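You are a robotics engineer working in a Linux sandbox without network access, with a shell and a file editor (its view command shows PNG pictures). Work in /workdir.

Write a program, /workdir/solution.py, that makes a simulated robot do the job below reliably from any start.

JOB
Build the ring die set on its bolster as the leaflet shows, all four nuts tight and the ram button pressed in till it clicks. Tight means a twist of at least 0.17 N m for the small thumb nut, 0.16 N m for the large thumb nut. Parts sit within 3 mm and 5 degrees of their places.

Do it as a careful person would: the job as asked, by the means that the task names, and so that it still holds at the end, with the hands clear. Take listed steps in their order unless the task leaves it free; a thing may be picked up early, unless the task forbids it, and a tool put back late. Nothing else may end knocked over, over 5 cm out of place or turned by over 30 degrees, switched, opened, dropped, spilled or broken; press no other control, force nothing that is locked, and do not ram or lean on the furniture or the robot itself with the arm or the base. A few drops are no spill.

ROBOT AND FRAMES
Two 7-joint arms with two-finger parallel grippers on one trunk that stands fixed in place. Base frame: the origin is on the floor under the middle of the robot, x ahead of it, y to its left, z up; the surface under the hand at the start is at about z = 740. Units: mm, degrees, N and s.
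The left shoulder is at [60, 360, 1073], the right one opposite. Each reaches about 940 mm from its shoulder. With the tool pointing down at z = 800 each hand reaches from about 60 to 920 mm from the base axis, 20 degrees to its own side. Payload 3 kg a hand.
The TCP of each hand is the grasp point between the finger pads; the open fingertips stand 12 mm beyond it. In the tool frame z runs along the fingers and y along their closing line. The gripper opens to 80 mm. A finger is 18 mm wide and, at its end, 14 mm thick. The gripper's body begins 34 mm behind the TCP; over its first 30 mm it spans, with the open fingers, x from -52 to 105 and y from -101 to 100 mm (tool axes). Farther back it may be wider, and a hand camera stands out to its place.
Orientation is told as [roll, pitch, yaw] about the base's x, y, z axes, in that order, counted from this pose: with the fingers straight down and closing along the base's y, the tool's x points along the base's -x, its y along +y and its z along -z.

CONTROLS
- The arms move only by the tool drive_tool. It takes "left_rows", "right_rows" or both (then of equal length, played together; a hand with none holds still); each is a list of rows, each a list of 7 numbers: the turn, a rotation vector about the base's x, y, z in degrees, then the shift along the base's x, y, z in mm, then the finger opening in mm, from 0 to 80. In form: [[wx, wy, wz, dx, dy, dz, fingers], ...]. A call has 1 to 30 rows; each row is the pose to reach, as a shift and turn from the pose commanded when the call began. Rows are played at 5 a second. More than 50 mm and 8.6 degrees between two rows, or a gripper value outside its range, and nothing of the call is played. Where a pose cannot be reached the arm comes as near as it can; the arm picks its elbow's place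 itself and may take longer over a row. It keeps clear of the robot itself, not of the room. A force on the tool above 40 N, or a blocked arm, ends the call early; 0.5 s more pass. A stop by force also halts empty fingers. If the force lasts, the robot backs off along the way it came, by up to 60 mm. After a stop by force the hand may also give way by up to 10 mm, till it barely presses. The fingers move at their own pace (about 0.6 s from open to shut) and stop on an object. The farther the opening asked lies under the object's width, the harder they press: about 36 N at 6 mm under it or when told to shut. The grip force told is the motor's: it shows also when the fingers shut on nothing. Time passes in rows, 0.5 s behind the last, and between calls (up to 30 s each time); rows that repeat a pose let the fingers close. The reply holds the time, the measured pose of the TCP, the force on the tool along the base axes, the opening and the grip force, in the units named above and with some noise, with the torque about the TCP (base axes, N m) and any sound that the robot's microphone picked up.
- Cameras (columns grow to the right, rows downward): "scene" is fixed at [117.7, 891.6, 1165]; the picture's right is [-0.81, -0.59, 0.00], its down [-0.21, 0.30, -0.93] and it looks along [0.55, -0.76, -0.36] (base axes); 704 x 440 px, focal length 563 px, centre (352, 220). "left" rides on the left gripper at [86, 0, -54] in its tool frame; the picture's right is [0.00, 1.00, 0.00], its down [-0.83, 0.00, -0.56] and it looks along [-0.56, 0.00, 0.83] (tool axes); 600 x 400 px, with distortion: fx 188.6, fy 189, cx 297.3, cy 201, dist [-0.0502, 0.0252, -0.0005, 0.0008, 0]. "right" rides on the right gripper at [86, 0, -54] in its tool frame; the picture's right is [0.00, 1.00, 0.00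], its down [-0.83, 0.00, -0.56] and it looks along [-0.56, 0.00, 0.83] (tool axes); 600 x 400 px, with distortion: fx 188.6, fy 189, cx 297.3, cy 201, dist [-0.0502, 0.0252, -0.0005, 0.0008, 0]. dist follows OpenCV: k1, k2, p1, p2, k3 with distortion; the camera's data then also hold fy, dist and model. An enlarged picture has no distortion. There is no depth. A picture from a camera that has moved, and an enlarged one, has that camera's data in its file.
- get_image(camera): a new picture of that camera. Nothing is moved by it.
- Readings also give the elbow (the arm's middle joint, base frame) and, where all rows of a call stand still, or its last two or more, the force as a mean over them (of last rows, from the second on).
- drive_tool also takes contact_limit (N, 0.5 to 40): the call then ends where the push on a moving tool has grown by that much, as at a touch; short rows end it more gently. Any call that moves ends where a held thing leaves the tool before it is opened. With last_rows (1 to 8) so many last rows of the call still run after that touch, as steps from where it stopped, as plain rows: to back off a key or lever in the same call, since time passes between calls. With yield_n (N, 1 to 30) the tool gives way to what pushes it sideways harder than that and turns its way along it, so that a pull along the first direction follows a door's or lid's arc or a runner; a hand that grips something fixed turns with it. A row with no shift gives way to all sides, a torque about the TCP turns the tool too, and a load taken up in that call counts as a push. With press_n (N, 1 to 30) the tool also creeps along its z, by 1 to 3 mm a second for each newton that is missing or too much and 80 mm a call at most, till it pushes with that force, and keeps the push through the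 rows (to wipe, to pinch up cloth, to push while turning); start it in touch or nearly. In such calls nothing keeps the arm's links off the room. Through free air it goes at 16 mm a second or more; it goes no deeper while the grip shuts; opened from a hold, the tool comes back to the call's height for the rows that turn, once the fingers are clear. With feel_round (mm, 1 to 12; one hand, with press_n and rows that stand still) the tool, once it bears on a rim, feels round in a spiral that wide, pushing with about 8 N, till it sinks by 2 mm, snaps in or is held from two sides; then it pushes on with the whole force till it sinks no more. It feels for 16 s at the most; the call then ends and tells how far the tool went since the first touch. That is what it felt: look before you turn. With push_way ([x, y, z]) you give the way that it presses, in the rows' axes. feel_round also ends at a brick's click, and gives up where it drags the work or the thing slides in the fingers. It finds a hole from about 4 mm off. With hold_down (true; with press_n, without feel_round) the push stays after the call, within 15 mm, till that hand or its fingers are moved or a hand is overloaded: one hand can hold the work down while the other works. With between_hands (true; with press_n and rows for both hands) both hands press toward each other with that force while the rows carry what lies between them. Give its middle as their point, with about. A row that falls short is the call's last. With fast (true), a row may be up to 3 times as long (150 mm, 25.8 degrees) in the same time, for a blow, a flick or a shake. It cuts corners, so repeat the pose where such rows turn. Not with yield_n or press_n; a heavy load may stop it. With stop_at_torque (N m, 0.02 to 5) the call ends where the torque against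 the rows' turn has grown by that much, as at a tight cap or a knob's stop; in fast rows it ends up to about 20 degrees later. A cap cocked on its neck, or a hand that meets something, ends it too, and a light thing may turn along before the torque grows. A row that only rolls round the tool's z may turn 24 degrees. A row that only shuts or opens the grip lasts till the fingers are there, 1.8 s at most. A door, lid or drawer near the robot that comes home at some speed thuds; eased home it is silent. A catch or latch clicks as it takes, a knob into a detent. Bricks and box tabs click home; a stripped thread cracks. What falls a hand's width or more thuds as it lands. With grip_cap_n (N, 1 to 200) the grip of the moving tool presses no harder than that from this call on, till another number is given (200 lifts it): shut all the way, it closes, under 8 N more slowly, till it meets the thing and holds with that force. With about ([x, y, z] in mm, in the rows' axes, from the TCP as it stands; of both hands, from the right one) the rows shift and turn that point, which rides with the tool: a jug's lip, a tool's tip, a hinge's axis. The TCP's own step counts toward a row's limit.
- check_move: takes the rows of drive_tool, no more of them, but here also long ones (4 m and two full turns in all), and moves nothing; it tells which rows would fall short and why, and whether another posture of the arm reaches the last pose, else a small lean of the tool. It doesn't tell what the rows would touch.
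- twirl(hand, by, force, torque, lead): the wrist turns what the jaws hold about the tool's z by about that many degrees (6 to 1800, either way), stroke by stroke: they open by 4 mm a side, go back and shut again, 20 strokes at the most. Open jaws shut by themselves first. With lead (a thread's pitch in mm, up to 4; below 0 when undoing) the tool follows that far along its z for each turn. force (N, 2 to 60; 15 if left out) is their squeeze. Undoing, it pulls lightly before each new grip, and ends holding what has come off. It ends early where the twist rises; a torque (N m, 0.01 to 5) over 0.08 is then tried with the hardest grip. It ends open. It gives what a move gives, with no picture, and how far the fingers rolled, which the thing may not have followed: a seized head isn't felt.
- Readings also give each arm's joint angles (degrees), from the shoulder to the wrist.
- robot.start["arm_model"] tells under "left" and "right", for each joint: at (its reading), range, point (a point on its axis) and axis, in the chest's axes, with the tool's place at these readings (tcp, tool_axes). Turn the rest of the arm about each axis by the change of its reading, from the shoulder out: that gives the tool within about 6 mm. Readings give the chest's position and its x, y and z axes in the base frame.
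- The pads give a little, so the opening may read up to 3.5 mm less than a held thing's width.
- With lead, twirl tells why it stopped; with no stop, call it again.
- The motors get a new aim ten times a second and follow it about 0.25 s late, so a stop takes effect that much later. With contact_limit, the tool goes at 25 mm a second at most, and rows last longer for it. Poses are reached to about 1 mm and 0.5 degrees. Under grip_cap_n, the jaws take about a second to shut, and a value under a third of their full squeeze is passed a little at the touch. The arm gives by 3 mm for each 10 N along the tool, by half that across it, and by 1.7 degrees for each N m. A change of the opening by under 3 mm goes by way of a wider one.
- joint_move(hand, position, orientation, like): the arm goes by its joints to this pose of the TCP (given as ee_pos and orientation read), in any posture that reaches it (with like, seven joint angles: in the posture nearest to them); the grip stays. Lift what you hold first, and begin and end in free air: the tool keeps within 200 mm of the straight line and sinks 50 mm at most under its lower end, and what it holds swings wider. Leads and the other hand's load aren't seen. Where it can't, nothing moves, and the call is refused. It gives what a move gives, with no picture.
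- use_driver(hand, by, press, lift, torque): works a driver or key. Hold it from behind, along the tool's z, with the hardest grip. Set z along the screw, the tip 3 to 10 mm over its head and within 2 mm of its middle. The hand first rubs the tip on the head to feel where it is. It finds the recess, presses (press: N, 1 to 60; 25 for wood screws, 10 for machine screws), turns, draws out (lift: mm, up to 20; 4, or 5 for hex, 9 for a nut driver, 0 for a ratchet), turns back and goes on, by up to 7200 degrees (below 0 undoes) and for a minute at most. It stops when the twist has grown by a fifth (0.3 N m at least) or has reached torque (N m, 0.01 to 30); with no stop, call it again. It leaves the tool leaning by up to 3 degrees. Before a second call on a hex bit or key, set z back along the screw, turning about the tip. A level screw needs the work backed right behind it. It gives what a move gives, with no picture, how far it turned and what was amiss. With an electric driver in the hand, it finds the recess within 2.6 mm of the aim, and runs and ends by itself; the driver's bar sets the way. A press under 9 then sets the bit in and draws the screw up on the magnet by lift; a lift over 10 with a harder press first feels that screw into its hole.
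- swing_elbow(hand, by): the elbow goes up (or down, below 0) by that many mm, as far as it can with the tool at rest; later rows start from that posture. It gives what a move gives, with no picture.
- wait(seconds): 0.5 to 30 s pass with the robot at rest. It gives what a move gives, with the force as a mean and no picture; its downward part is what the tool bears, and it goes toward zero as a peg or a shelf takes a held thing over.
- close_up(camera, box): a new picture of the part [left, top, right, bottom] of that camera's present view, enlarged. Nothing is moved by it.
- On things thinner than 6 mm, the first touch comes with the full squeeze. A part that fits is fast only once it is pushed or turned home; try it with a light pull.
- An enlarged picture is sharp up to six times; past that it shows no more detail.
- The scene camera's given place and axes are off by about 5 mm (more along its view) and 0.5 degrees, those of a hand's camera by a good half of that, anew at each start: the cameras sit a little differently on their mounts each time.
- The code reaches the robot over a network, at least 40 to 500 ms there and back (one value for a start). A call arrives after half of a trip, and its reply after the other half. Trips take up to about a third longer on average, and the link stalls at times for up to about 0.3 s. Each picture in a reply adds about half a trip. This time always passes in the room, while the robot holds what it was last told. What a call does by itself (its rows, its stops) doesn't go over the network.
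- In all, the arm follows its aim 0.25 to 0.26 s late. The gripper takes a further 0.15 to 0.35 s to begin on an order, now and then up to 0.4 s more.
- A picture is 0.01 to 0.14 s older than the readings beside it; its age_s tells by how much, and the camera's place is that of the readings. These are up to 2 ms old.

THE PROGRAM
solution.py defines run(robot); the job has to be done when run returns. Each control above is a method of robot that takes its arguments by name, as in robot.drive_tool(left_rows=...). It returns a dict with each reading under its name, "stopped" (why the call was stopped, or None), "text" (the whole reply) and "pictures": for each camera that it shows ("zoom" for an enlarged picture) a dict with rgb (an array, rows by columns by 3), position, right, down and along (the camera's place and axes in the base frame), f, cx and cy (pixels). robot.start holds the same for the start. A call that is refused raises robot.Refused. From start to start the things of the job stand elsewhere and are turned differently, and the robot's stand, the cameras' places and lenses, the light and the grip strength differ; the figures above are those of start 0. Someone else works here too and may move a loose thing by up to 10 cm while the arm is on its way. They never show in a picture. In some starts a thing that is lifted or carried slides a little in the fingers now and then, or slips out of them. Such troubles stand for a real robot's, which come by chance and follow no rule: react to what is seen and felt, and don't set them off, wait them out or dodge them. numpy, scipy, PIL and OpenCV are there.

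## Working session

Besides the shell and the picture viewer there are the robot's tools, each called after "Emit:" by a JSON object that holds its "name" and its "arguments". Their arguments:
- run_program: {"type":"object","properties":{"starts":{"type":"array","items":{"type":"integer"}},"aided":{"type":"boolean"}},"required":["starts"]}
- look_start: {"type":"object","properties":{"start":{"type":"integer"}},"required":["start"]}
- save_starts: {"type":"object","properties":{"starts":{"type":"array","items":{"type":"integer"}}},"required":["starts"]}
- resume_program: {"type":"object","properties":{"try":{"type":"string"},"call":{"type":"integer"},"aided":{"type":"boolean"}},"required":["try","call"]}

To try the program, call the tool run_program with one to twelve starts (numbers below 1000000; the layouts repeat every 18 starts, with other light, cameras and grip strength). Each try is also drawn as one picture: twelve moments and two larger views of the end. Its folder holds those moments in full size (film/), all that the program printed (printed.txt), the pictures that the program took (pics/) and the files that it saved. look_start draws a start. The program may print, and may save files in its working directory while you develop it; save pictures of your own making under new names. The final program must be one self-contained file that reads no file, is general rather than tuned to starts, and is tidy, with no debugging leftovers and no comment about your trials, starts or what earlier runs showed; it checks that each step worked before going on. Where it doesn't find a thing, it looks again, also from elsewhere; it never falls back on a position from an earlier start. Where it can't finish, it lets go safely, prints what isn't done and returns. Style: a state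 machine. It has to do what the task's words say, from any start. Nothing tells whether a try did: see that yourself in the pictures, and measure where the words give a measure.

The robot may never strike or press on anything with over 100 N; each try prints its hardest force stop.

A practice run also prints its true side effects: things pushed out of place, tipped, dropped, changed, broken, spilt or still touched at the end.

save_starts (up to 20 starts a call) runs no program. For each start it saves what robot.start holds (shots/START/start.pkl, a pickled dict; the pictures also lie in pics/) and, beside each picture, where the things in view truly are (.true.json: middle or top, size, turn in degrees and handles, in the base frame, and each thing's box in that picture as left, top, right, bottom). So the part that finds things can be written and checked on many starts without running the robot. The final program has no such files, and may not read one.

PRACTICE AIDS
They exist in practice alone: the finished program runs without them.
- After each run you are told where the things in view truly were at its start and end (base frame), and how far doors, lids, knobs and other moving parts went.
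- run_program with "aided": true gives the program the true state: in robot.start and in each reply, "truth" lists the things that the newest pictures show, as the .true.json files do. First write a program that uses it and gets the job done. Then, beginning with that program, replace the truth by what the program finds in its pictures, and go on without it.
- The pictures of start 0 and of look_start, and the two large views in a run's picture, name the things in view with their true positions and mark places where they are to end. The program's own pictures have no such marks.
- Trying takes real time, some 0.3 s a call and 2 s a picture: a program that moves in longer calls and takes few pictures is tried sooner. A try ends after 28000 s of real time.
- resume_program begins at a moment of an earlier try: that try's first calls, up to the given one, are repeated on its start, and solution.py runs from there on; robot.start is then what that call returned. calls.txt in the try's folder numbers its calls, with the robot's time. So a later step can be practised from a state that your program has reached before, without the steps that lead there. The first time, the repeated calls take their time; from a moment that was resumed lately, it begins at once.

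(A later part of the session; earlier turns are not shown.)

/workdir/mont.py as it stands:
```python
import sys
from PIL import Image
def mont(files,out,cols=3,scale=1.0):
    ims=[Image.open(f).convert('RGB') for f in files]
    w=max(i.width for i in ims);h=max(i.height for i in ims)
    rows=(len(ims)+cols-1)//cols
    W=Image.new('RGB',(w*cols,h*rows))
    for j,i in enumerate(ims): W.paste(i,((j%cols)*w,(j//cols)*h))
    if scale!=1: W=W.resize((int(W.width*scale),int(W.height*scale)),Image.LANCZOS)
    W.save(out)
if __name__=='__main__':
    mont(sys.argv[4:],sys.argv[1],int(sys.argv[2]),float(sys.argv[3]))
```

View /workdir/pics/m.png

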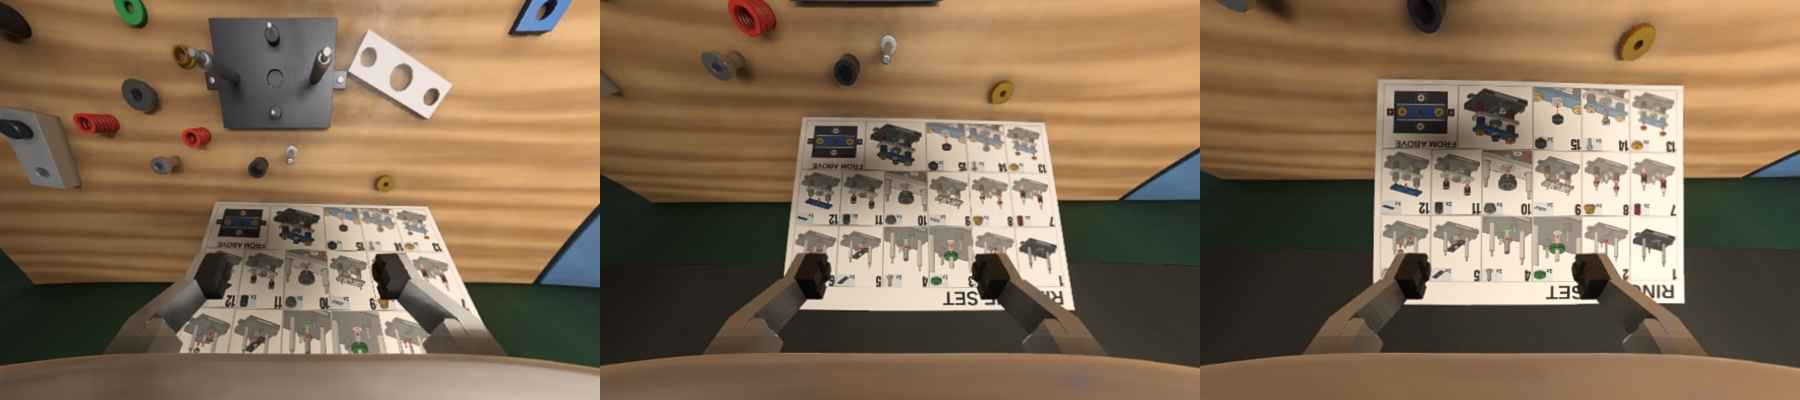

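```bash
cd /workdir; cat > solution.py <<'E'
import numpy as np
from PIL import Image
def run(robot):
    r=robot.joint_move(hand="left",position=[840,170,1000],orientation=[0,-25,0])
    k=0
    for y0 in (85,150):
        for x0 in (380,280,180):
            r=robot.close_up(camera="left",box=[x0-2,y0-2,x0+104,y0+68])
            Image.fromarray(r["pictures"]["zoom"]["rgb"][::-1,::-1]).save(f"leaf{k}.png");k+=1
    r=robot.joint_move(hand="left",position=[865,170,1040],orientation=[0,-38,0])
    r=robot.get_image(camera="left")
    for y0 in (165,):
        for x0 in (375,280,185):
            r=robot.close_up(camera="left",box=[x0-2,y0-2,x0+104,y0+68])
            Image.fromarray(r["pictures"]["zoom"]["rgb"][::-1,::-1]).save(f"leaf{k}.png");k+=1
E
```

```text
(no output)
```

Emit:
{"name": "run_program", "arguments": {"starts": [0]}}

```text
start 0: the program ran to its end; ended at 6 s after 12 calls; force stops 0; side effects: none; picture: runs/004_start0/film.png
truly, at the start (base frame, mm): core rod middle [774.0, 157.0, 779.0], turned 131.0 degrees; pressure pad middle [585.0, -55.0, 745.0], turned -176.0 degrees; lower punch middle [550.0, 169.0, 765.0], turned 115.0 degrees; clamp strap middle [449.0, 154.0, 744.0], turned -10.0 degrees; die spring middle [724.0, -150.0, 761.0], turned 67.0 degrees; guide bush middle [642.0, -312.0, 748.0], turned -84.0 degrees; stop collar middle [797.0, 100.0, 757.0], turned -147.0 degrees; die spring middle [746.0, 5.0, 761.0], turned 35.0 degrees; guide bush middle [634.0, 0.0, 748.0], turned 70.0 degrees; stop collar middle [609.0, -209.0, 757.0], turned 107.0 degrees; die plate middle [663.0, 322.0, 746.0], turned 65.0 degrees; ring die middle [685.0, -74.0, 752.0], turned 17.0 degrees; top plate middle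 [540.0, 490.0, 745.0], turned -5.0 degrees; upper punch middle [787.0, -53.0, 764.0], turned -87.0 degrees; ram button middle [737.0, -255.0, 771.0], turned 169.0 degrees; small thumb nut middle [504.0, -71.0, 748.0], turned 63.0 degrees
truly, at the end (base frame, mm): core rod middle [774.0, 157.0, 779.0], turned 131.0 degrees; pressure pad middle [585.0, -55.0, 745.0], turned -176.0 degrees; lower punch middle [550.0, 169.0, 765.0], turned 115.0 degrees; clamp strap middle [449.0, 154.0, 744.0], turned -10.0 degrees; die spring middle [724.0, -150.0, 761.0], turned 67.0 degrees; guide bush middle [642.0, -312.0, 748.0], turned -84.0 degrees; stop collar middle [797.0, 100.0, 757.0], turned -147.0 degrees; die spring middle [746.0, 5.0, 761.0], turned 35.0 degrees; guide bush middle [634.0, 0.0, 748.0], turned 70.0 degrees; stop collar middle [609.0, -209.0, 757.0], turned 107.0 degrees; die plate middle [663.0, 322.0, 746.0], turned 65.0 degrees; ring die middle [685.0, -74.0, 752.0], turned 17.0 degrees; top plate middle [540.0, 490.0, 745.0], turned -5.0 degrees; upper punch middle [787.0, -53.0, 764.0], turned -87.0 degrees; ram button middle [737.0, -255.0, 771.0], turned 169.0 degrees; small thumb nut middle [504.0, -71.0, 748.0], turned 63.0 degrees
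```

```bash
cd /workdir; R=runs/004_start0; python3 mont.py pics/m.png 3 1 $R/leaf6.png $R/leaf7.png $R/leaf8.png $R/leaf3.png $R/leaf4.png $R/leaf5.png $R/leaf0.png $R/leaf1.png $R/leaf2.png
```

```text
(no output)
```

View /workdir/pics/m.png

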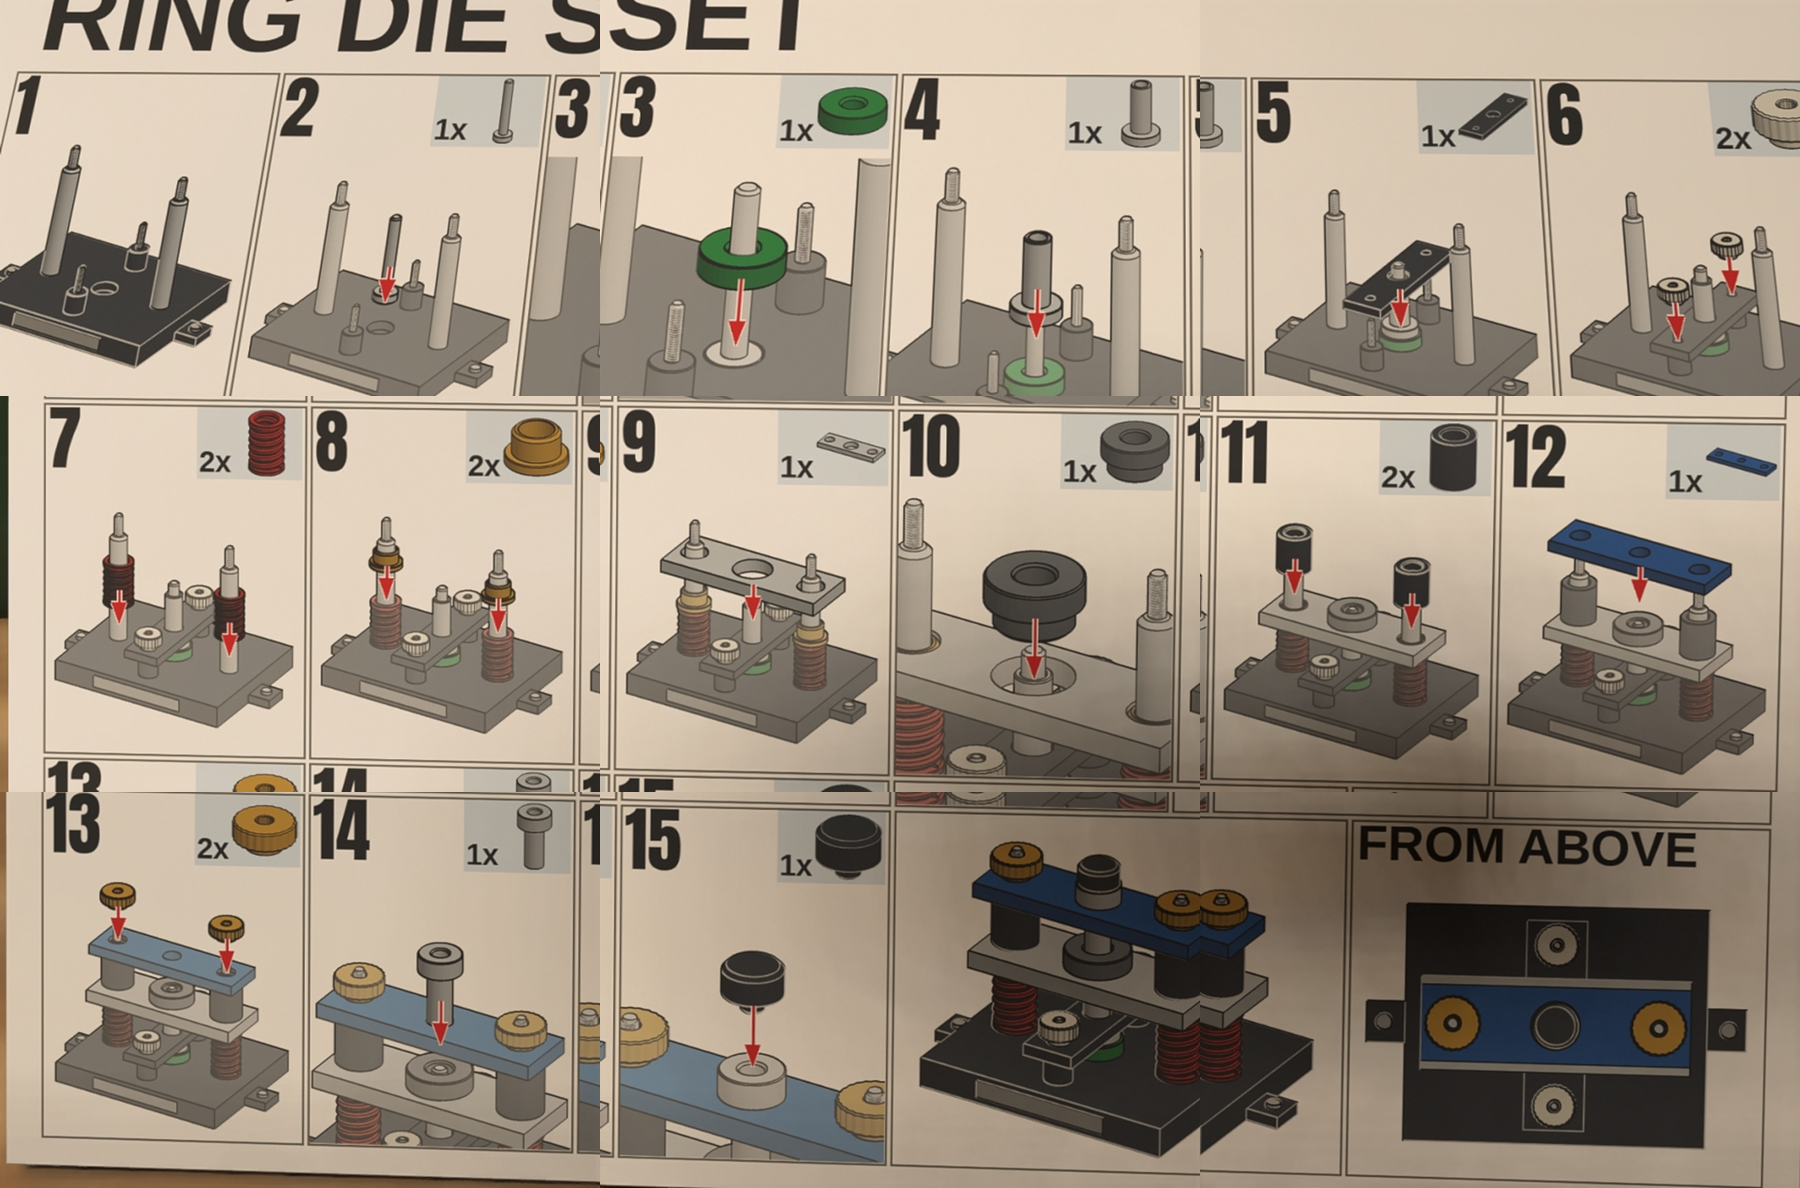

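```bash
cd /workdir; cat > lay.py <<'E'
import json,pickle,numpy as np
for i in range(18):
    d=pickle.load(open(f'shots/{i}/start.pkl','rb'))
    T={}
    for c in ['scene','left','right']:
        for t in json.load(open(f'shots/{i}/pics/000_{c}.true.json'))['things']:
            T[(t['name'],tuple(t['centre']))]=t
    print(i,d['left_ee_pos'],d['left_orientation'],d['right_ee_pos'],d['right_orientation'],d['chest position'],[round(d['pictures'][c]['f'],1) for c in ['scene','left','right']],d['pictures']['scene']['position'],len(T))
    print('    ','; '.join(f"{k[0]} {int(k[1][0])},{int(k[1][1])}"+(f" TILT{t['tilt']}" if t['tilt'] else '')+(f" z{t['foot_top_z']}" if t['foot_top_z'][0] not in(740,) else '') for k,t in sorted(T.items())))
E
python3 lay.py
```

```text
0 [523.9, 224.7, 1092.1] [0.0, 0.0, 0.0] [554.5, -218.8, 1055.0] [0.0, 0.0, 0.0] [0.0, -0.1, 1072.8] [562.6, 188.6, 188.6] [ 117.7  891.6 1165. ] 16
     clamp strap 449,154; core rod 774,157; die plate 663,322; die spring 724,-150; die spring 746,5; guide bush 634,0; guide bush 642,-312; lower punch 550,169; pressure pad 585,-55; ram button 737,-255 z[760.0, 781.0]; ring die 685,-74; small thumb nut 504,-71; stop collar 609,-209; stop collar 797,100; top plate 540,490; upper punch 787,-53
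1 [502.5, 244.5, 1107.9] [0.0, 0.0, -0.1] [547.2, -190.0, 1117.0] [0.0, 0.0, 0.0] [0.1, -0.1, 1072.9] [600.5, 188.6, 188.6] [ 305.7 -823.6 1143.3] 16
     clamp strap 676,238; core rod 465,-46; die plate 506,235; die spring 555,-170; die spring 678,-53; guide bush 405,-155; guide bush 788,-168; lower punch 486,94; pressure pad 487,7; ram button 622,-275 z[760.0, 781.0]; ring die 684,-167; small thumb nut 779,-274; stop collar 425,89; stop collar 732,36; top plate 464,492; upper punch 667,-103
2 [460.9, 264.3, 1046.3] [0.0, 0.0, -0.1] [534.2, -221.9, 1062.1] [0.0, 0.0, 0.0] [0.2, -0.2, 1072.7] [559.7, 188.6, 188.6] [  55.8  799.2 1106.1] 16
     clamp strap 734,227; core rod 702,109; die plate 417,349; die spring 582,-291; die spring 789,-155; guide bush 785,-69; guide bush 868,-366; lower punch 673,-151; pressure pad 401,-74; ram button 659,-293 z[760.0, 781.0]; ring die 608,-202; small thumb nut 469,-57; stop collar 502,61; stop collar 538,-177; top plate 711,381; upper punch 532,-110
3 [607.1, 185.1, 1113.5] [0.0, 0.0, 0.0] [556.9, -243.2, 1072.4] [0.0, 0.0, 0.0] [0.1, -0.1, 1072.8] [595.1, 188.6, 188.6] [ 171.5  960.5 1184.5] 16
     clamp strap 536,235; core rod 658,-432; die plate 736,175; die spring 404,-151; die spring 520,7; guide bush 397,76; guide bush 723,-201; lower punch 435,-273; pressure pad 695,-273; ram button 522,-239 z[760.0, 781.0]; ring die 490,95; small thumb nut 751,3; stop collar 535,-90; stop collar 717,-88; top plate 739,444; upper punch 791,-193
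4 [553.0, 173.0, 1074.5] [0.0, 0.0, 0.0] [583.9, -331.8, 1073.2] [0.0, 0.0, 0.0] [0.1, 0.1, 1073.1] [580.7, 188.6, 188.6] [ 181.5  857.  1318.1] 16
     clamp strap 654,209; core rod 502,-65; die plate 482,268; die spring 542,-126; die spring 768,-185; guide bush 342,-74; guide bush 659,-229; lower punch 441,51; pressure pad 550,-231; ram button 550,-347 z[760.0, 781.0]; ring die 522,52; small thumb nut 616,-146; stop collar 707,72; stop collar 851,-328; top plate 697,425; upper punch 796,-236
5 [625.2, 118.0, 1132.6] [0.0, 0.0, 0.0] [597.8, -316.2, 1098.1] [0.0, 0.0, 0.0] [-0.1, -0.0, 1073.2] [604.4, 188.6, 188.6] [  56.1 1203.  1316.2] 16
     clamp strap 889,294; core rod 804,-344; die plate 655,246; die spring 486,-258; die spring 643,-295; guide bush 431,-348; guide bush 474,-15; lower punch 587,-349; pressure pad 534,-162; ram button 576,-439 z[760.0, 781.0]; ring die 446,-174; small thumb nut 746,-18; stop collar 650,-158; stop collar 682,-226; top plate 610,432; upper punch 620,-234
6 [469.6, 207.4, 1118.2] [0.0, 0.0, 0.0] [516.5, -223.8, 1113.6] [0.0, 0.0, 0.0] [0.0, 0.2, 1073.0] [604.4, 188.6, 188.6] [  53.1 1099.2 1469. ] 16
     clamp strap 663,275; core rod 721,-178; die plate 418,269; die spring 666,-51; die spring 732,126; guide bush 607,-116; guide bush 750,-376; lower punch 466,128; pressure pad 898,-174; ram button 582,-228 z[760.0, 781.0]; ring die 656,-315; small thumb nut 457,-154; stop collar 510,-69; stop collar 550,-320; top plate 556,443; upper punch 470,-277
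7 [667.2, 166.4, 1098.7] [0.0, 0.0, 0.0] [464.9, -244.3, 1110.1] [0.0, 0.0, 0.0] [0.0, -0.1, 1072.6] [583.7, 188.6, 188.6] [ 203.2  952.4 1302.6] 16
     clamp strap 655,178; core rod 473,-127; die plate 620,287; die spring 558,-102; die spring 578,-340; guide bush 651,-94; guide bush 690,-325; lower punch 741,-126; pressure pad 798,-293; ram button 577,-397 z[760.0, 781.0]; ring die 778,30; small thumb nut 830,-239; stop collar 496,-61; stop collar 556,-200; top plate 888,447; upper punch 636,-154
8 [406.0, 60.0, 1085.1] [0.0, 0.0, 0.0] [564.2, -326.7, 1054.3] [0.0, 0.0, 0.0] [0.2, -0.1, 1072.9] [604.4, 188.6, 188.6] [  270.7 -1010.7  1123.8] 16
     clamp strap 451,-40; core rod 648,-219; die plate 843,268; die spring 742,-187; die spring 870,-317; guide bush 485,-220; guide bush 739,-342; lower punch 420,-272; pressure pad 489,-127; ram button 590,-540 z[760.0, 781.0]; ring die 759,-22; small thumb nut 855,-414; stop collar 486,-428; stop collar 584,-339; top plate 532,314; upper punch 770,-533
9 [621.6, 242.3, 1129.0] [0.0, 0.0, 0.0] [586.8, -211.5, 1077.0] [0.0, 0.0, 0.0] [0.1, 0.0, 1073.0] [479.1, 188.6, 188.6] [ 308.4 -836.2 1306. ] 16
     clamp strap 613,281; core rod 736,-259; die plate 495,475; die spring 522,-314; die spring 525,-44; guide bush 448,157; guide bush 825,-208; lower punch 439,-134; pressure pad 575,-389; ram button 666,-360 z[760.0, 781.0]; ring die 616,-209; small thumb nut 732,-43; stop collar 647,-68; stop collar 716,70; top plate 718,507; upper punch 550,-160
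10 [578.7, 293.5, 1045.3] [0.0, 0.0, 0.0] [556.2, -134.6, 1065.6] [0.0, 0.0, 0.0] [-0.0, -0.0, 1073.0] [604.4, 188.6, 188.6] [ -23.3 1349.5 1474.6] 16
     clamp strap 441,219; core rod 488,168; die plate 550,436; die spring 404,-59; die spring 823,-61; guide bush 561,-268; guide bush 753,145; lower punch 618,-37; pressure pad 499,41; ram button 609,-196 z[760.0, 781.0]; ring die 465,107; small thumb nut 757,-156; stop collar 507,-90; stop collar 749,-274; top plate 626,657; upper punch 681,-32
11 [548.7, 110.8, 1098.7] [0.0, 0.0, 0.0] [550.0, -367.5, 1110.9] [0.0, 0.0, 0.0] [-0.2, -0.1, 1073.0] [570.8, 188.6, 188.6] [ 374.6  937.7 1234. ] 16
     clamp strap 752,67; core rod 372,-22; die plate 373,198; die spring 482,-347; die spring 642,-88; guide bush 511,155; guide bush 857,-255; lower punch 583,-53; pressure pad 688,-263; ram button 552,-227 z[760.0, 781.0]; ring die 735,-422; small thumb nut 781,-240; stop collar 382,-241; stop collar 638,-152; top plate 703,255; upper punch 758,-192
12 [531.8, 221.4, 1079.6] [0.0, 0.0, 0.0] [582.7, -244.9, 1125.7] [0.0, 0.0, 0.0] [0.1, 0.1, 1073.1] [523.8, 188.6, 188.6] [ 205.2 -735.2 1254.4] 16
     clamp strap 731,364; core rod 798,-100; die plate 658,520; die spring 468,-20; die spring 748,42; guide bush 576,-206; guide bush 693,-138; lower punch 528,-139; pressure pad 409,-35; ram button 658,-200 z[760.0, 781.0]; ring die 447,221; small thumb nut 622,14; stop collar 370,-125; stop collar 804,-193; top plate 499,368; upper punch 545,-2
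13 [532.6, 258.3, 1145.1] [0.0, 0.0, 0.0] [485.9, -198.9, 1070.7] [0.0, 0.0, 0.0] [0.1, -0.0, 1073.1] [604.4, 188.6, 188.6] [  30.7 -914.3 1392.6] 16
     clamp strap 507,209; core rod 916,-219; die plate 781,415; die spring 767,9; die spring 861,-158; guide bush 572,-251; guide bush 610,219; lower punch 707,-24; pressure pad 489,100; ram button 794,-278 z[760.0, 781.0]; ring die 481,-192; small thumb nut 553,-52; stop collar 638,0; stop collar 841,28; top plate 567,523; upper punch 696,-209
14 [588.2, 230.3, 1061.9] [0.0, 0.0, 0.0] [542.6, -249.5, 1066.6] [0.0, 0.0, 0.0] [-0.1, -0.1, 1073.1] [604.4, 188.6, 188.6] [  194.2 -1202.   1198.1] 16
     clamp strap 472,202; core rod 870,-224; die plate 812,550; die spring 520,33; die spring 633,-12; guide bush 673,-99; guide bush 805,138; lower punch 532,210; pressure pad 553,-306; ram button 766,-126 z[760.0, 781.0]; ring die 694,-33; small thumb nut 566,-17; stop collar 461,60; stop collar 657,-341; top plate 627,506; upper punch 568,-85
15 [509.4, 111.1, 1103.3] [0.0, 0.0, -0.1] [607.0, -275.5, 1095.7] [0.0, 0.0, 0.0] [-0.0, -0.1, 1072.8] [555.3, 188.6, 188.6] [ 263.5 -843.7 1267. ] 16
     clamp strap 434,68; core rod 467,-328; die plate 543,234; die spring 742,-39; die spring 783,-227; guide bush 668,-277; guide bush 873,-273; lower punch 690,-209; pressure pad 497,130; ram button 618,-368 z[760.0, 781.0]; ring die 842,-175; small thumb nut 765,26; stop collar 414,4; stop collar 740,123; top plate 550,439; upper punch 756,-417
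16 [612.4, 181.6, 1135.8] [0.0, 0.0, 0.0] [616.0, -263.8, 1121.6] [0.0, 0.0, 0.0] [0.1, 0.0, 1073.1] [604.4, 188.6, 188.6] [ -10.5  821.8 1350.3] 16
     clamp strap 800,469; core rod 564,10; die plate 722,279; die spring 767,-71; die spring 826,-193; guide bush 524,-342; guide bush 718,-70; lower punch 580,-117; pressure pad 638,-115; ram button 662,-318 z[760.0, 781.0]; ring die 766,-414; small thumb nut 662,-56; stop collar 633,-223; stop collar 839,-367; top plate 516,335; upper punch 479,-17
17 [502.5, 180.5, 1125.3] [0.0, 0.0, 0.0] [453.2, -341.0, 1066.4] [0.0, 0.0, 0.0] [-0.0, 0.2, 1073.0] [604.4, 188.6, 188.6] [  74.8  896.4 1111.5] 16
     clamp strap 828,402; core rod 959,-308; die plate 439,123; die spring 440,-398; die spring 477,-190; guide bush 488,-50; guide bush 674,-103; lower punch 801,-24; pressure pad 801,81; ram button 732,-260 z[760.0, 781.0]; ring die 746,-460; small thumb nut 733,-339; stop collar 416,-66; stop collar 722,-395; top plate 590,338; upper punch 747,-176
```

View /workdir/pics/scenes1.png

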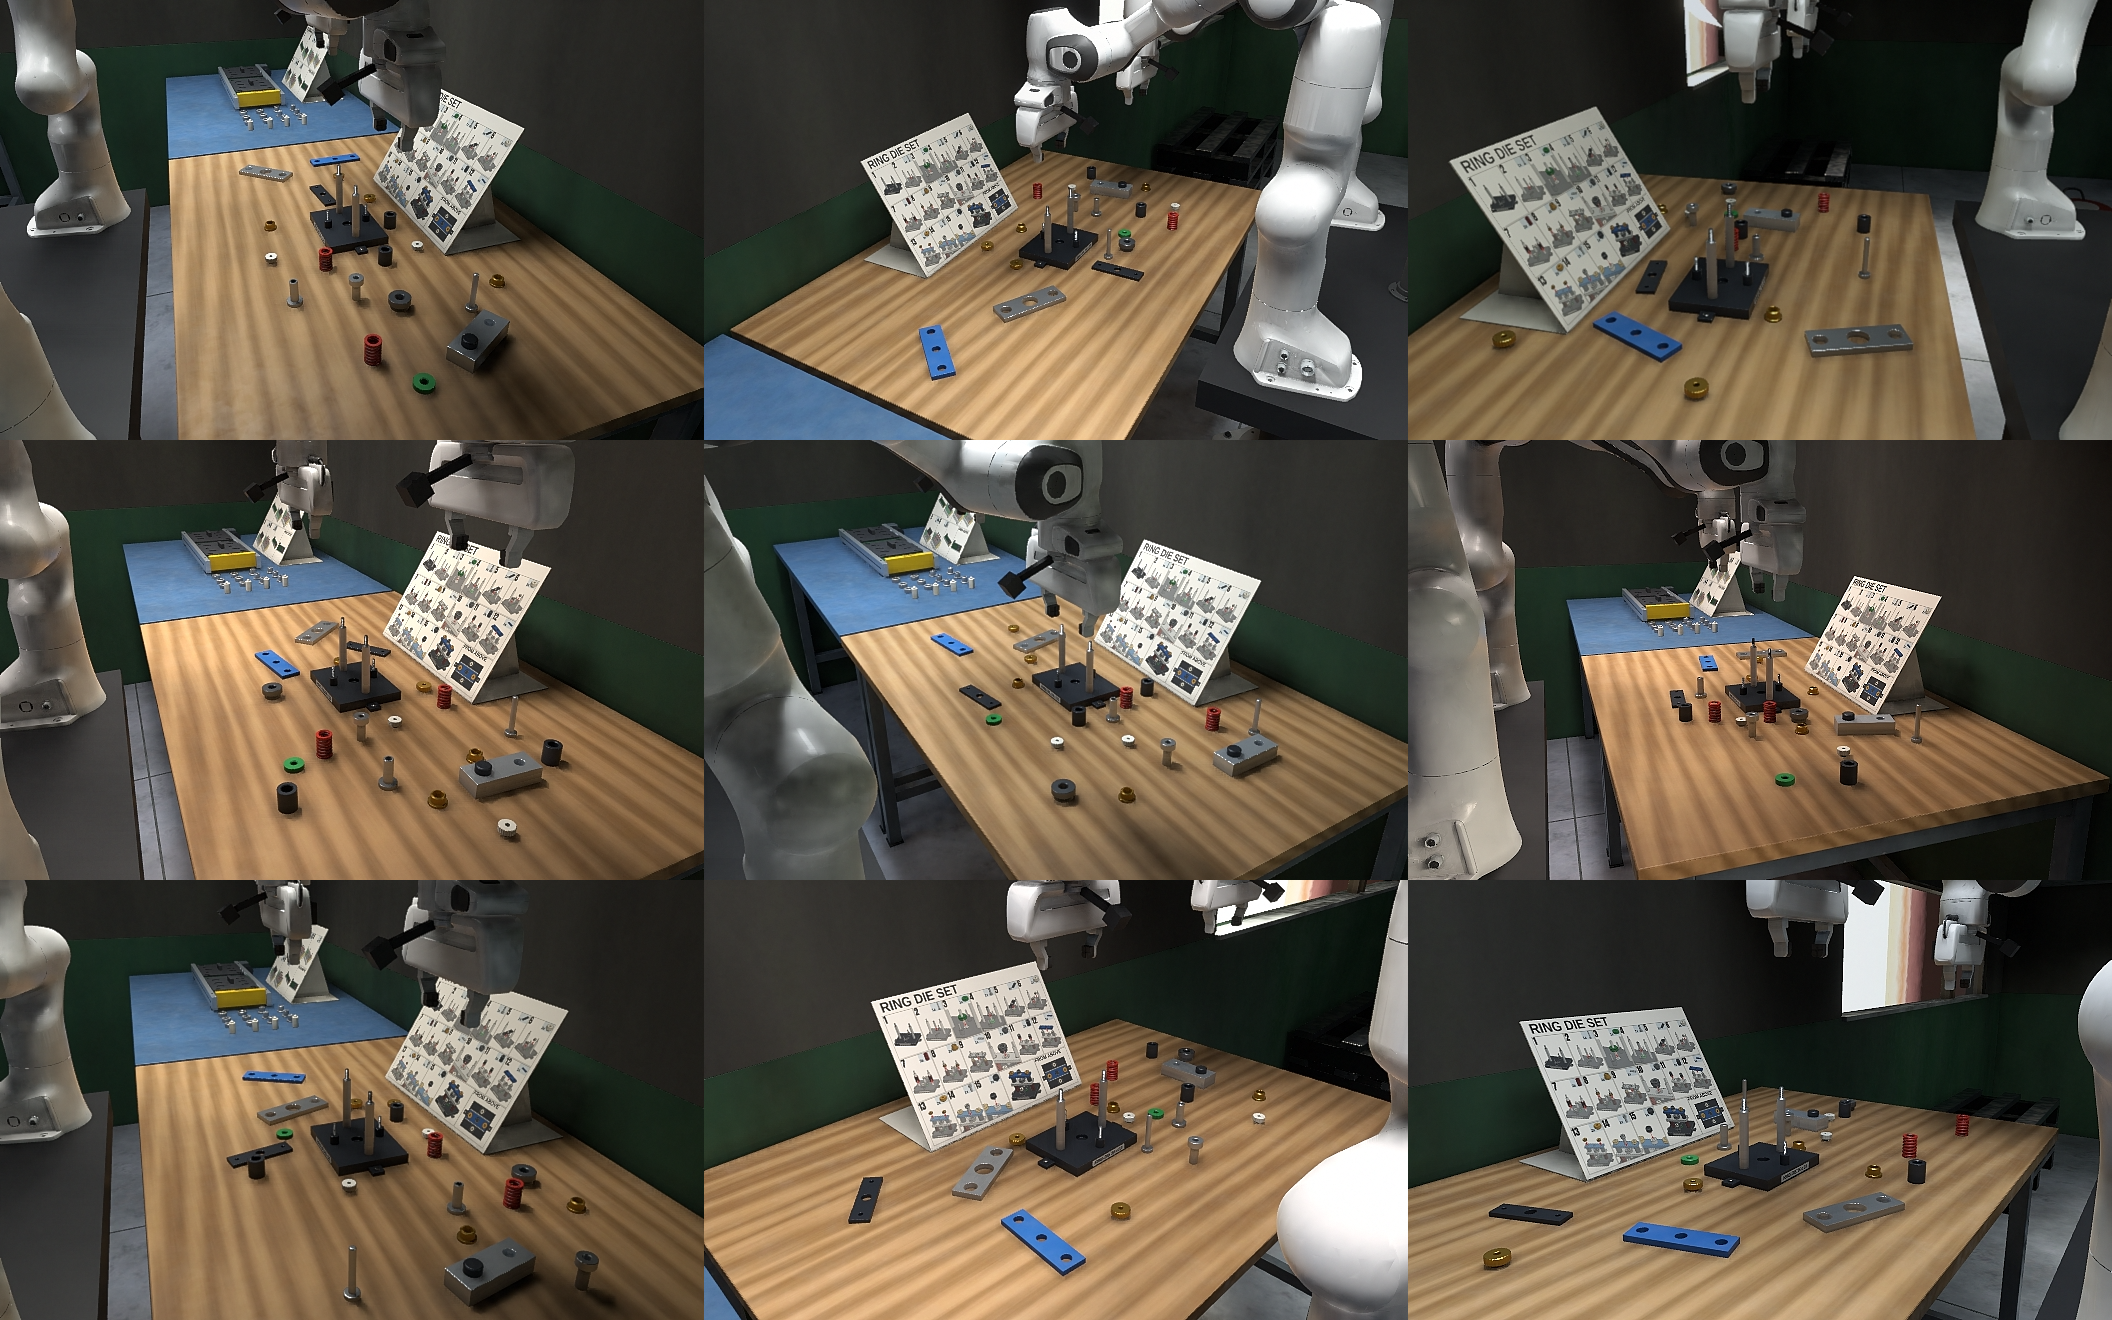

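```bash
cd /workdir; cat > solution.py <<'E'
import numpy as np, pickle, time, cv2
from scipy.spatial.transform import Rotation as Rot
R0=np.diag([-1.,1,-1])
def ori(rpy): return Rot.from_euler('xyz',rpy,degrees=True).as_matrix()@R0
def box_for(pic,P,half):
    d=np.array(P)-pic['position']; X=np.array([d@pic['right'],d@pic['down'],d@pic['along']])
    K=np.array([[pic['f'],0,pic['cx']],[0,pic.get('fy',pic['f']),pic['cy']],[0,0,1]])
    uv=cv2.projectPoints(X[None],np.zeros(3),np.zeros(3),K,np.array(pic.get('dist',[0,0,0,0,0]),float))[0].ravel()
    h=half*pic['f']/X[2]*np.linalg.norm(X)/X[2]
    H,W=pic['rgb'].shape[:2]
    return [int(max(0,uv[0]-h)),int(max(0,uv[1]-h)),int(min(W,uv[0]+h)),int(min(H,uv[1]+h))]
def run(robot):
    out=[]
    for t in robot.start['truth']:
        r=robot.close_up(camera='scene',box=box_for(robot.start['pictures']['scene'],t['centre'],max(t['size'])*0.6))
        out.append(('scene',t['name'],t,r))
    for nm,P,h in [('bolster',[660,130,800],110),('hand',[524,224,1150],130)]:
        try:
            r=robot.close_up(camera='scene',box=box_for(robot.start['pictures']['scene'],P,h)); out.append(('scene',nm,None,r))
        except Exception as e: print(e)
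    t0=time.time()
    r=robot.drive_tool(left_rows=[[0,0,0,10,0,-10,80],[0,0,0,20,0,-20,80]])
    print(time.time()-t0,r['text'],list(r['pictures']),[k for k in r])
    B=np.array([660,130,800.])
    for hand in ['left','right']:
        for dp,o in [([0,0,170],[0,0,0]),([0,0,170],[0,0,60]),([0,0,170],[0,0,-60]),([0,0,200],[0,30,0]),([-120,0,150],[0,-20,0]),([0,0,260],[0,0,90]),([0,0,170],[20,0,0]),([0,0,170],[-20,0,0]),([0,0,150],[0,0,-100])]:
            try: r=robot.joint_move(hand=hand,position=list(map(float,B+dp)),orientation=o)
            except robot.Refused as e: print(hand,dp,o,e); continue
            print(hand,dp,o,r['time'],r[hand+'_ee_pos'],r[hand+'_orientation'],r[hand+'_joint angles'])
            r=robot.get_image(camera=hand); out.append((hand,'full',None,r))
            r=robot.close_up(camera=hand,box=box_for(r['pictures'][hand],B,105)); out.append((hand,'bolster',None,r))
        robot.joint_move(hand=hand,position=[450,400 if hand=='left' else -300,1100],orientation=[0,0,0])
    pickle.dump(out,open('data.pkl','wb'))
E
```

```text
(no output)
```

Emit:
{"name": "run_program", "arguments": {"starts": [0], "aided": true}}

```text
start 0: the program ran to its end; ended at 54 s after 71 calls; force stops 0; side effects: none; picture: runs/005_start0/film.png
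truly, at the start (base frame, mm): core rod middle [774.0, 157.0, 779.0], turned 131.0 degrees; pressure pad middle [585.0, -55.0, 745.0], turned -176.0 degrees; lower punch middle [550.0, 169.0, 765.0], turned 115.0 degrees; clamp strap middle [449.0, 154.0, 744.0], turned -10.0 degrees; die spring middle [724.0, -150.0, 761.0], turned 67.0 degrees; guide bush middle [642.0, -312.0, 748.0], turned -84.0 degrees; stop collar middle [797.0, 100.0, 757.0], turned -147.0 degrees; die spring middle [746.0, 5.0, 761.0], turned 35.0 degrees; guide bush middle [634.0, 0.0, 748.0], turned 70.0 degrees; stop collar middle [609.0, -209.0, 757.0], turned 107.0 degrees; die plate middle [663.0, 322.0, 746.0], turned 65.0 degrees; ring die middle [685.0, -74.0, 752.0], turned 17.0 degrees; top plate middle [540.0, 490.0, 745.0], turned -5.0 degrees; upper punch middle [787.0, -53.0, 764.0], turned -87.0 degrees; ram button middle [737.0, -255.0, 771.0], turned 169.0 degrees; small thumb nut middle [504.0, -71.0, 748.0], turned 63.0 degrees
truly, at the end (base frame, mm): core rod middle [774.0, 157.0, 779.0], turned 131.0 degrees; pressure pad middle [585.0, -55.0, 745.0], turned -176.0 degrees; lower punch middle [550.0, 169.0, 765.0], turned 115.0 degrees; clamp strap middle [449.0, 154.0, 744.0], turned -10.0 degrees; die spring middle [724.0, -150.0, 761.0], turned 67.0 degrees; guide bush middle [642.0, -312.0, 748.0], turned -84.0 degrees; stop collar middle [797.0, 100.0, 757.0], turned -147.0 degrees; die spring middle [746.0, 5.0, 761.0], turned 35.0 degrees; guide bush middle [634.0, 0.0, 748.0], turned 70.0 degrees; stop collar middle [609.0, -209.0, 757.0], turned 107.0 degrees; die plate middle [663.0, 322.0, 746.0], turned 65.0 degrees; ring die middle [685.0, -74.0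, 752.0], turned 17.0 degrees; top plate middle [540.0, 490.0, 745.0], turned -5.0 degrees; upper punch middle [787.0, -53.0, 764.0], turned -87.0 degrees; ram button middle [737.0, -255.0, 771.0], turned 169.0 degrees; small thumb nut middle [504.0, -71.0, 748.0], turned 63.0 degrees
0.0001], [0.0, 1.0, 0.0], [-0.0001, 0.0, 1.0]] [] ['stopped', 'text', 'time', 'left_ee_pos', 'left_orientation', 'left_ft_force', 'left_moment', 'left_finger_gap', 'left_finger_force', 'left_joint angles', 'left_elbow', 'right_ee_pos', 'right_orientation', 'right_ft_force', 'right_moment', 'right_finger_gap', 'right_finger_force', 'right_joint angles', 'right_elbow', "left joints allow a turn about the tool's z of", 'chest position', 'chest axes', 'truth', 'pictures']
left [0, 0, 170] [0, 0, 0] 5.2 [659.9, 130.1, 969.5] [0.1, 0.1, 0.0] [24.3, 22.2, -3.8, 103.7, 1.7, 54.4, 19.9]
left [0, 0, 170] [0, 0, 60] 7.4 [660.0, 129.7, 969.8] [0.2, 0.1, 60.0] [55.7, 27.8, -39.4, 102.8, 20.7, 57.1, 67.9]
left [0, 0, 170] [0, 0, -60] 10.9 [660.2, 130.7, 970.4] [0.0, 0.1, -59.9] [12.2, 22.3, 9.7, 103.7, -4.6, 54.4, -36.0]
left [0, 0, 200] [0, 30, 0] 13.0 [660.1, 129.4, 1000.8] [0.1, 29.9, 0.2] [24.1, 42.0, -9.7, 65.1, 14.3, 102.4, 14.8]
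left [-120, 0, 150] [0, -20, 0] 16.2 [540.0, 130.0, 950.2] [-0.1, -20.1, 0.1] [27.0, 2.5, -2.0, 141.3, -25.2, 19.6, 47.6]
left [0, 0, 260] [0, 0, 90] 19.1 [660.1, 129.1, 1060.1] [-0.1, -0.2, 90.0] [75.8, 34.9, -68.2, 95.9, 33.5, 72.7, 90.7]
left [0, 0, 170] [20, 0, 0] 21.8 [660.2, 130.0, 970.1] [20.1, 0.1, 0.1] [34.1, 27.4, -9.9, 95.4, -14.8, 67.0, 31.9]
left [0, 0, 170] [-20, 0, 0] 23.7 [659.9, 130.7, 969.8] [-19.8, -0.1, -0.2] [4.8, 20.4, 13.5, 109.4, 19.9, 46.4, 3.7]
left [0, 0, 150] [0, 0, -100] 26.3 [660.1, 130.5, 950.0] [0.2, 0.1, -100.2] [-13.5, 29.1, 38.7, 104.1, -22.1, 54.3, -65.4]
right [0, 0, 170] [0, 0, 0] 31.7 [659.6, 130.0, 970.1] [-0.1, 0.2, 0.0] [41.7, 50.3, -4.3, 56.9, 3.5, 73.1, 37.9]
right [0, 0, 170] [0, 0, 60] 33.9 [660.1, 129.9, 970.0] [0.1, 0.1, 60.1] [27.1, 52.3, 22.1, 56.3, -17.9, 74.4, -14.1]
right [0, 0, 170] [0, 0, -60] 37.4 [659.8, 129.8, 970.1] [0.0, 0.0, -60.0] [53.5, 52.9, -26.2, 56.5, 21.4, 74.7, 91.1]
right [0, 0, 200] [0, 30, 0] it found no way there; nothing moved
right [-120, 0, 150] [0, -20, 0] 39.8 [539.8, 129.8, 950.8] [-0.1, -20.0, 0.1] [60.5, 26.3, -14.1, 105.7, -14.8, 36.2, 59.5]
right [0, 0, 260] [0, 0, 90] 43.4 [659.6, 129.7, 1059.7] [0.0, -0.2, 90.0] [35.5, 51.4, 8.5, 42.2, -6.5, 86.6, -48.8]
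right [0, 0, 170] [20, 0, 0] 46.0 [659.8, 130.3, 969.9] [20.1, 0.3, 0.0] [52.0, 43.2, -22.2, 75.6, 38.1, 56.7, 17.4]
right [0, 0, 170] [-20, 0, 0] it found no way there; nothing moved
right [0, 0, 150] [0, 0, -100] 49.4 [659.6, 130.5, 949.7] [-0.2, 0.0, -99.9] [70.7, 73.5, -74.6, 54.7, 67.9, 87.7, 118.7]
```

```bash
cd /workdir; cat runs/005*/printed.txt | cut -c1-600; ls runs/005*; cat runs/005*/calls.txt | tail -45 | tr '\n' ';'
```

```text
1.1390724182128906 time: 3.5
left_ee_pos: [543.1, 225.7, 1070.8]
left_orientation: [0.0, 0.1, 0.0]
left_ft_force: [-0.2, -0.8, -0.3]
left_moment: [-0.01, 0.0, 0.0]
left_finger_gap: 80.1
left_finger_force: 0.1
left_joint angles: [9.5, -7.7, 5.9, 127.5, 0.9, 60.3, 14.8]
left_elbow: [96.9, 346.5, 1395.9]
right_ee_pos: [554.3, -218.7, 1055.0]
right_orientation: [0.0, 0.0, 0.0]
right_ft_force: [0.5, -0.3, 0.3]
right_moment: [0.01, 0.0, 0.03]
right_finger_gap: 80.0
right_finger_force: 0.0
right_joint angles: [10.7, -4.7, 5.1, 126.5, 0.5, 58.1, 15.6]
right_elbow: [115.0, -341.8, 1393.2]
left joints allow a turn about the tool's z of: [220.0, -100.0]
chest position: [-0.2, -0.1, 1072.8]
chest axes: [[1.0, 0.0, 0.0001], [0.0, 1.0, 0.0], [-0.0001, 0.0, 1.0]] [] ['stopped', 'text', 'time', 'left_ee_pos', 'left_orientation', 'left_ft_force', 'left_moment', 'left_finger_gap', 'left_finger_force', 'left_joint angles', 'left_elbow', 'right_ee_pos', 'right_orientation', 'right_ft_force', 'right_moment', 'right_finger_gap', 'right_finger_force', 'right_joint angles', 'right_elbow', "left joints allow a turn about the tool's z of", 'chest position', 'chest axes', 'truth', 'pictures']
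left [0, 0, 170] [0, 0, 0] 5.2 [659.9, 130.1, 969.5] [0.1, 0.1, 0.0] [24.3, 22.2, -3.8, 103.7, 1.7, 54.4, 19.9]
left [0, 0, 170] [0, 0, 60] 7.4 [660.0, 129.7, 969.8] [0.2, 0.1, 60.0] [55.7, 27.8, -39.4, 102.8, 20.7, 57.1, 67.9]
left [0, 0, 170] [0, 0, -60] 10.9 [660.2, 130.7, 970.4] [0.0, 0.1, -59.9] [12.2, 22.3, 9.7, 103.7, -4.6, 54.4, -36.0]
left [0, 0, 200] [0, 30, 0] 13.0 [660.1, 129.4, 1000.8] [0.1, 29.9, 0.2] [24.1, 42.0, -9.7, 65.1, 14.3, 102.4, 14.8]
left [-120, 0, 150] [0, -20, 0] 16.2 [540.0, 130.0, 950.2] [-0.1, -20.1, 0.1] [27.0, 2.5, -2.0, 141.3, -25.2, 19.6, 47.6]
left [0, 0, 260] [0, 0, 90] 19.1 [660.1, 129.1, 1060.1] [-0.1, -0.2, 90.0] [75.8, 34.9, -68.2, 95.9, 33.5, 72.7, 90.7]
left [0, 0, 170] [20, 0, 0] 21.8 [660.2, 130.0, 970.1] [20.1, 0.1, 0.1] [34.1, 27.4, -9.9, 95.4, -14.8, 67.0, 31.9]
left [0, 0, 170] [-20, 0, 0] 23.7 [659.9, 130.7, 969.8] [-19.8, -0.1, -0.2] [4.8, 20.4, 13.5, 109.4, 19.9, 46.4, 3.7]
left [0, 0, 150] [0, 0, -100] 26.3 [660.1, 130.5, 950.0] [0.2, 0.1, -100.2] [-13.5, 29.1, 38.7, 104.1, -22.1, 54.3, -65.4]
right [0, 0, 170] [0, 0, 0] 31.7 [659.6, 130.0, 970.1] [-0.1, 0.2, 0.0] [41.7, 50.3, -4.3, 56.9, 3.5, 73.1, 37.9]
right [0, 0, 170] [0, 0, 60] 33.9 [660.1, 129.9, 970.0] [0.1, 0.1, 60.1] [27.1, 52.3, 22.1, 56.3, -17.9, 74.4, -14.1]
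right [0, 0, 170] [0, 0, -60] 37.4 [659.8, 129.8, 970.1] [0.0, 0.0, -60.0] [53.5, 52.9, -26.2, 56.5, 21.4, 74.7, 91.1]
right [0, 0, 200] [0, 30, 0] it found no way there; nothing moved
right [-120, 0, 150] [0, -20, 0] 39.8 [539.8, 129.8, 950.8] [-0.1, -20.0, 0.1] [60.5, 26.3, -14.1, 105.7, -14.8, 36.2, 59.5]
right [0, 0, 260] [0, 0, 90] 43.4 [659.6, 129.7, 1059.7] [0.0, -0.2, 90.0] [35.5, 51.4, 8.5, 42.2, -6.5, 86.6, -48.8]
right [0, 0, 170] [20, 0, 0] 46.0 [659.8, 130.3, 969.9] [20.1, 0.3, 0.0] [52.0, 43.2, -22.2, 75.6, 38.1, 56.7, 17.4]
right [0, 0, 170] [-20, 0, 0] it found no way there; nothing moved
right [0, 0, 150] [0, 0, -100] 49.4 [659.6, 130.5, 949.7] [-0.2, 0.0, -99.9] [70.7, 73.5, -74.6, 54.7, 67.9, 87.7, 118.7]
calls.txt
data.pkl
film
film.png
pics
printed.txt
solution.py
25 7.6 s close_up;26 10.9 s joint_move;27 10.9 s get_image;28 11.1 s close_up;29 13.0 s joint_move;30 13.1 s get_image;31 13.2 s close_up;32 16.2 s joint_move;33 16.3 s get_image;34 16.4 s close_up;35 19.1 s joint_move;36 19.2 s get_image;37 19.3 s close_up;38 21.8 s joint_move;39 21.9 s get_image;40 22.0 s close_up;41 23.7 s joint_move;42 23.7 s get_image;43 23.9 s close_up;44 26.3 s joint_move;45 26.4 s get_image;46 26.5 s close_up;47 28.9 s joint_move;48 31.7 s joint_move;49 31.7 s get_image;50 31.9 s close_up;51 33.9 s joint_move;52 34.0 s get_image;53 34.1 s close_up;54 37.4 s joint_move;55 37.4 s get_image;56 37.5 s close_up;57 39.8 s joint_move;58 39.9 s get_image;59 40.0 s close_up;60 43.4 s joint_move;61 43.4 s get_image;62 43.6 s close_up;63 46.0 s joint_move;64 46.0 s get_image;65 46.2 s close_up;66 49.4 s joint_move;67 49.5 s get_image;68 49.6 s close_up;69 53.6 s joint_move;
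```

```bash
cd /workdir; R=runs/005_start0; ls $R/pics/*zoom.png | head -17 | xargs python3 mont.py pics/m.png 5 0.6; ls $R/pics/*zoom.png | tail -16 | head -9 | xargs python3 mont.py pics/m2.png 3 1
```

```text
(no output)
```

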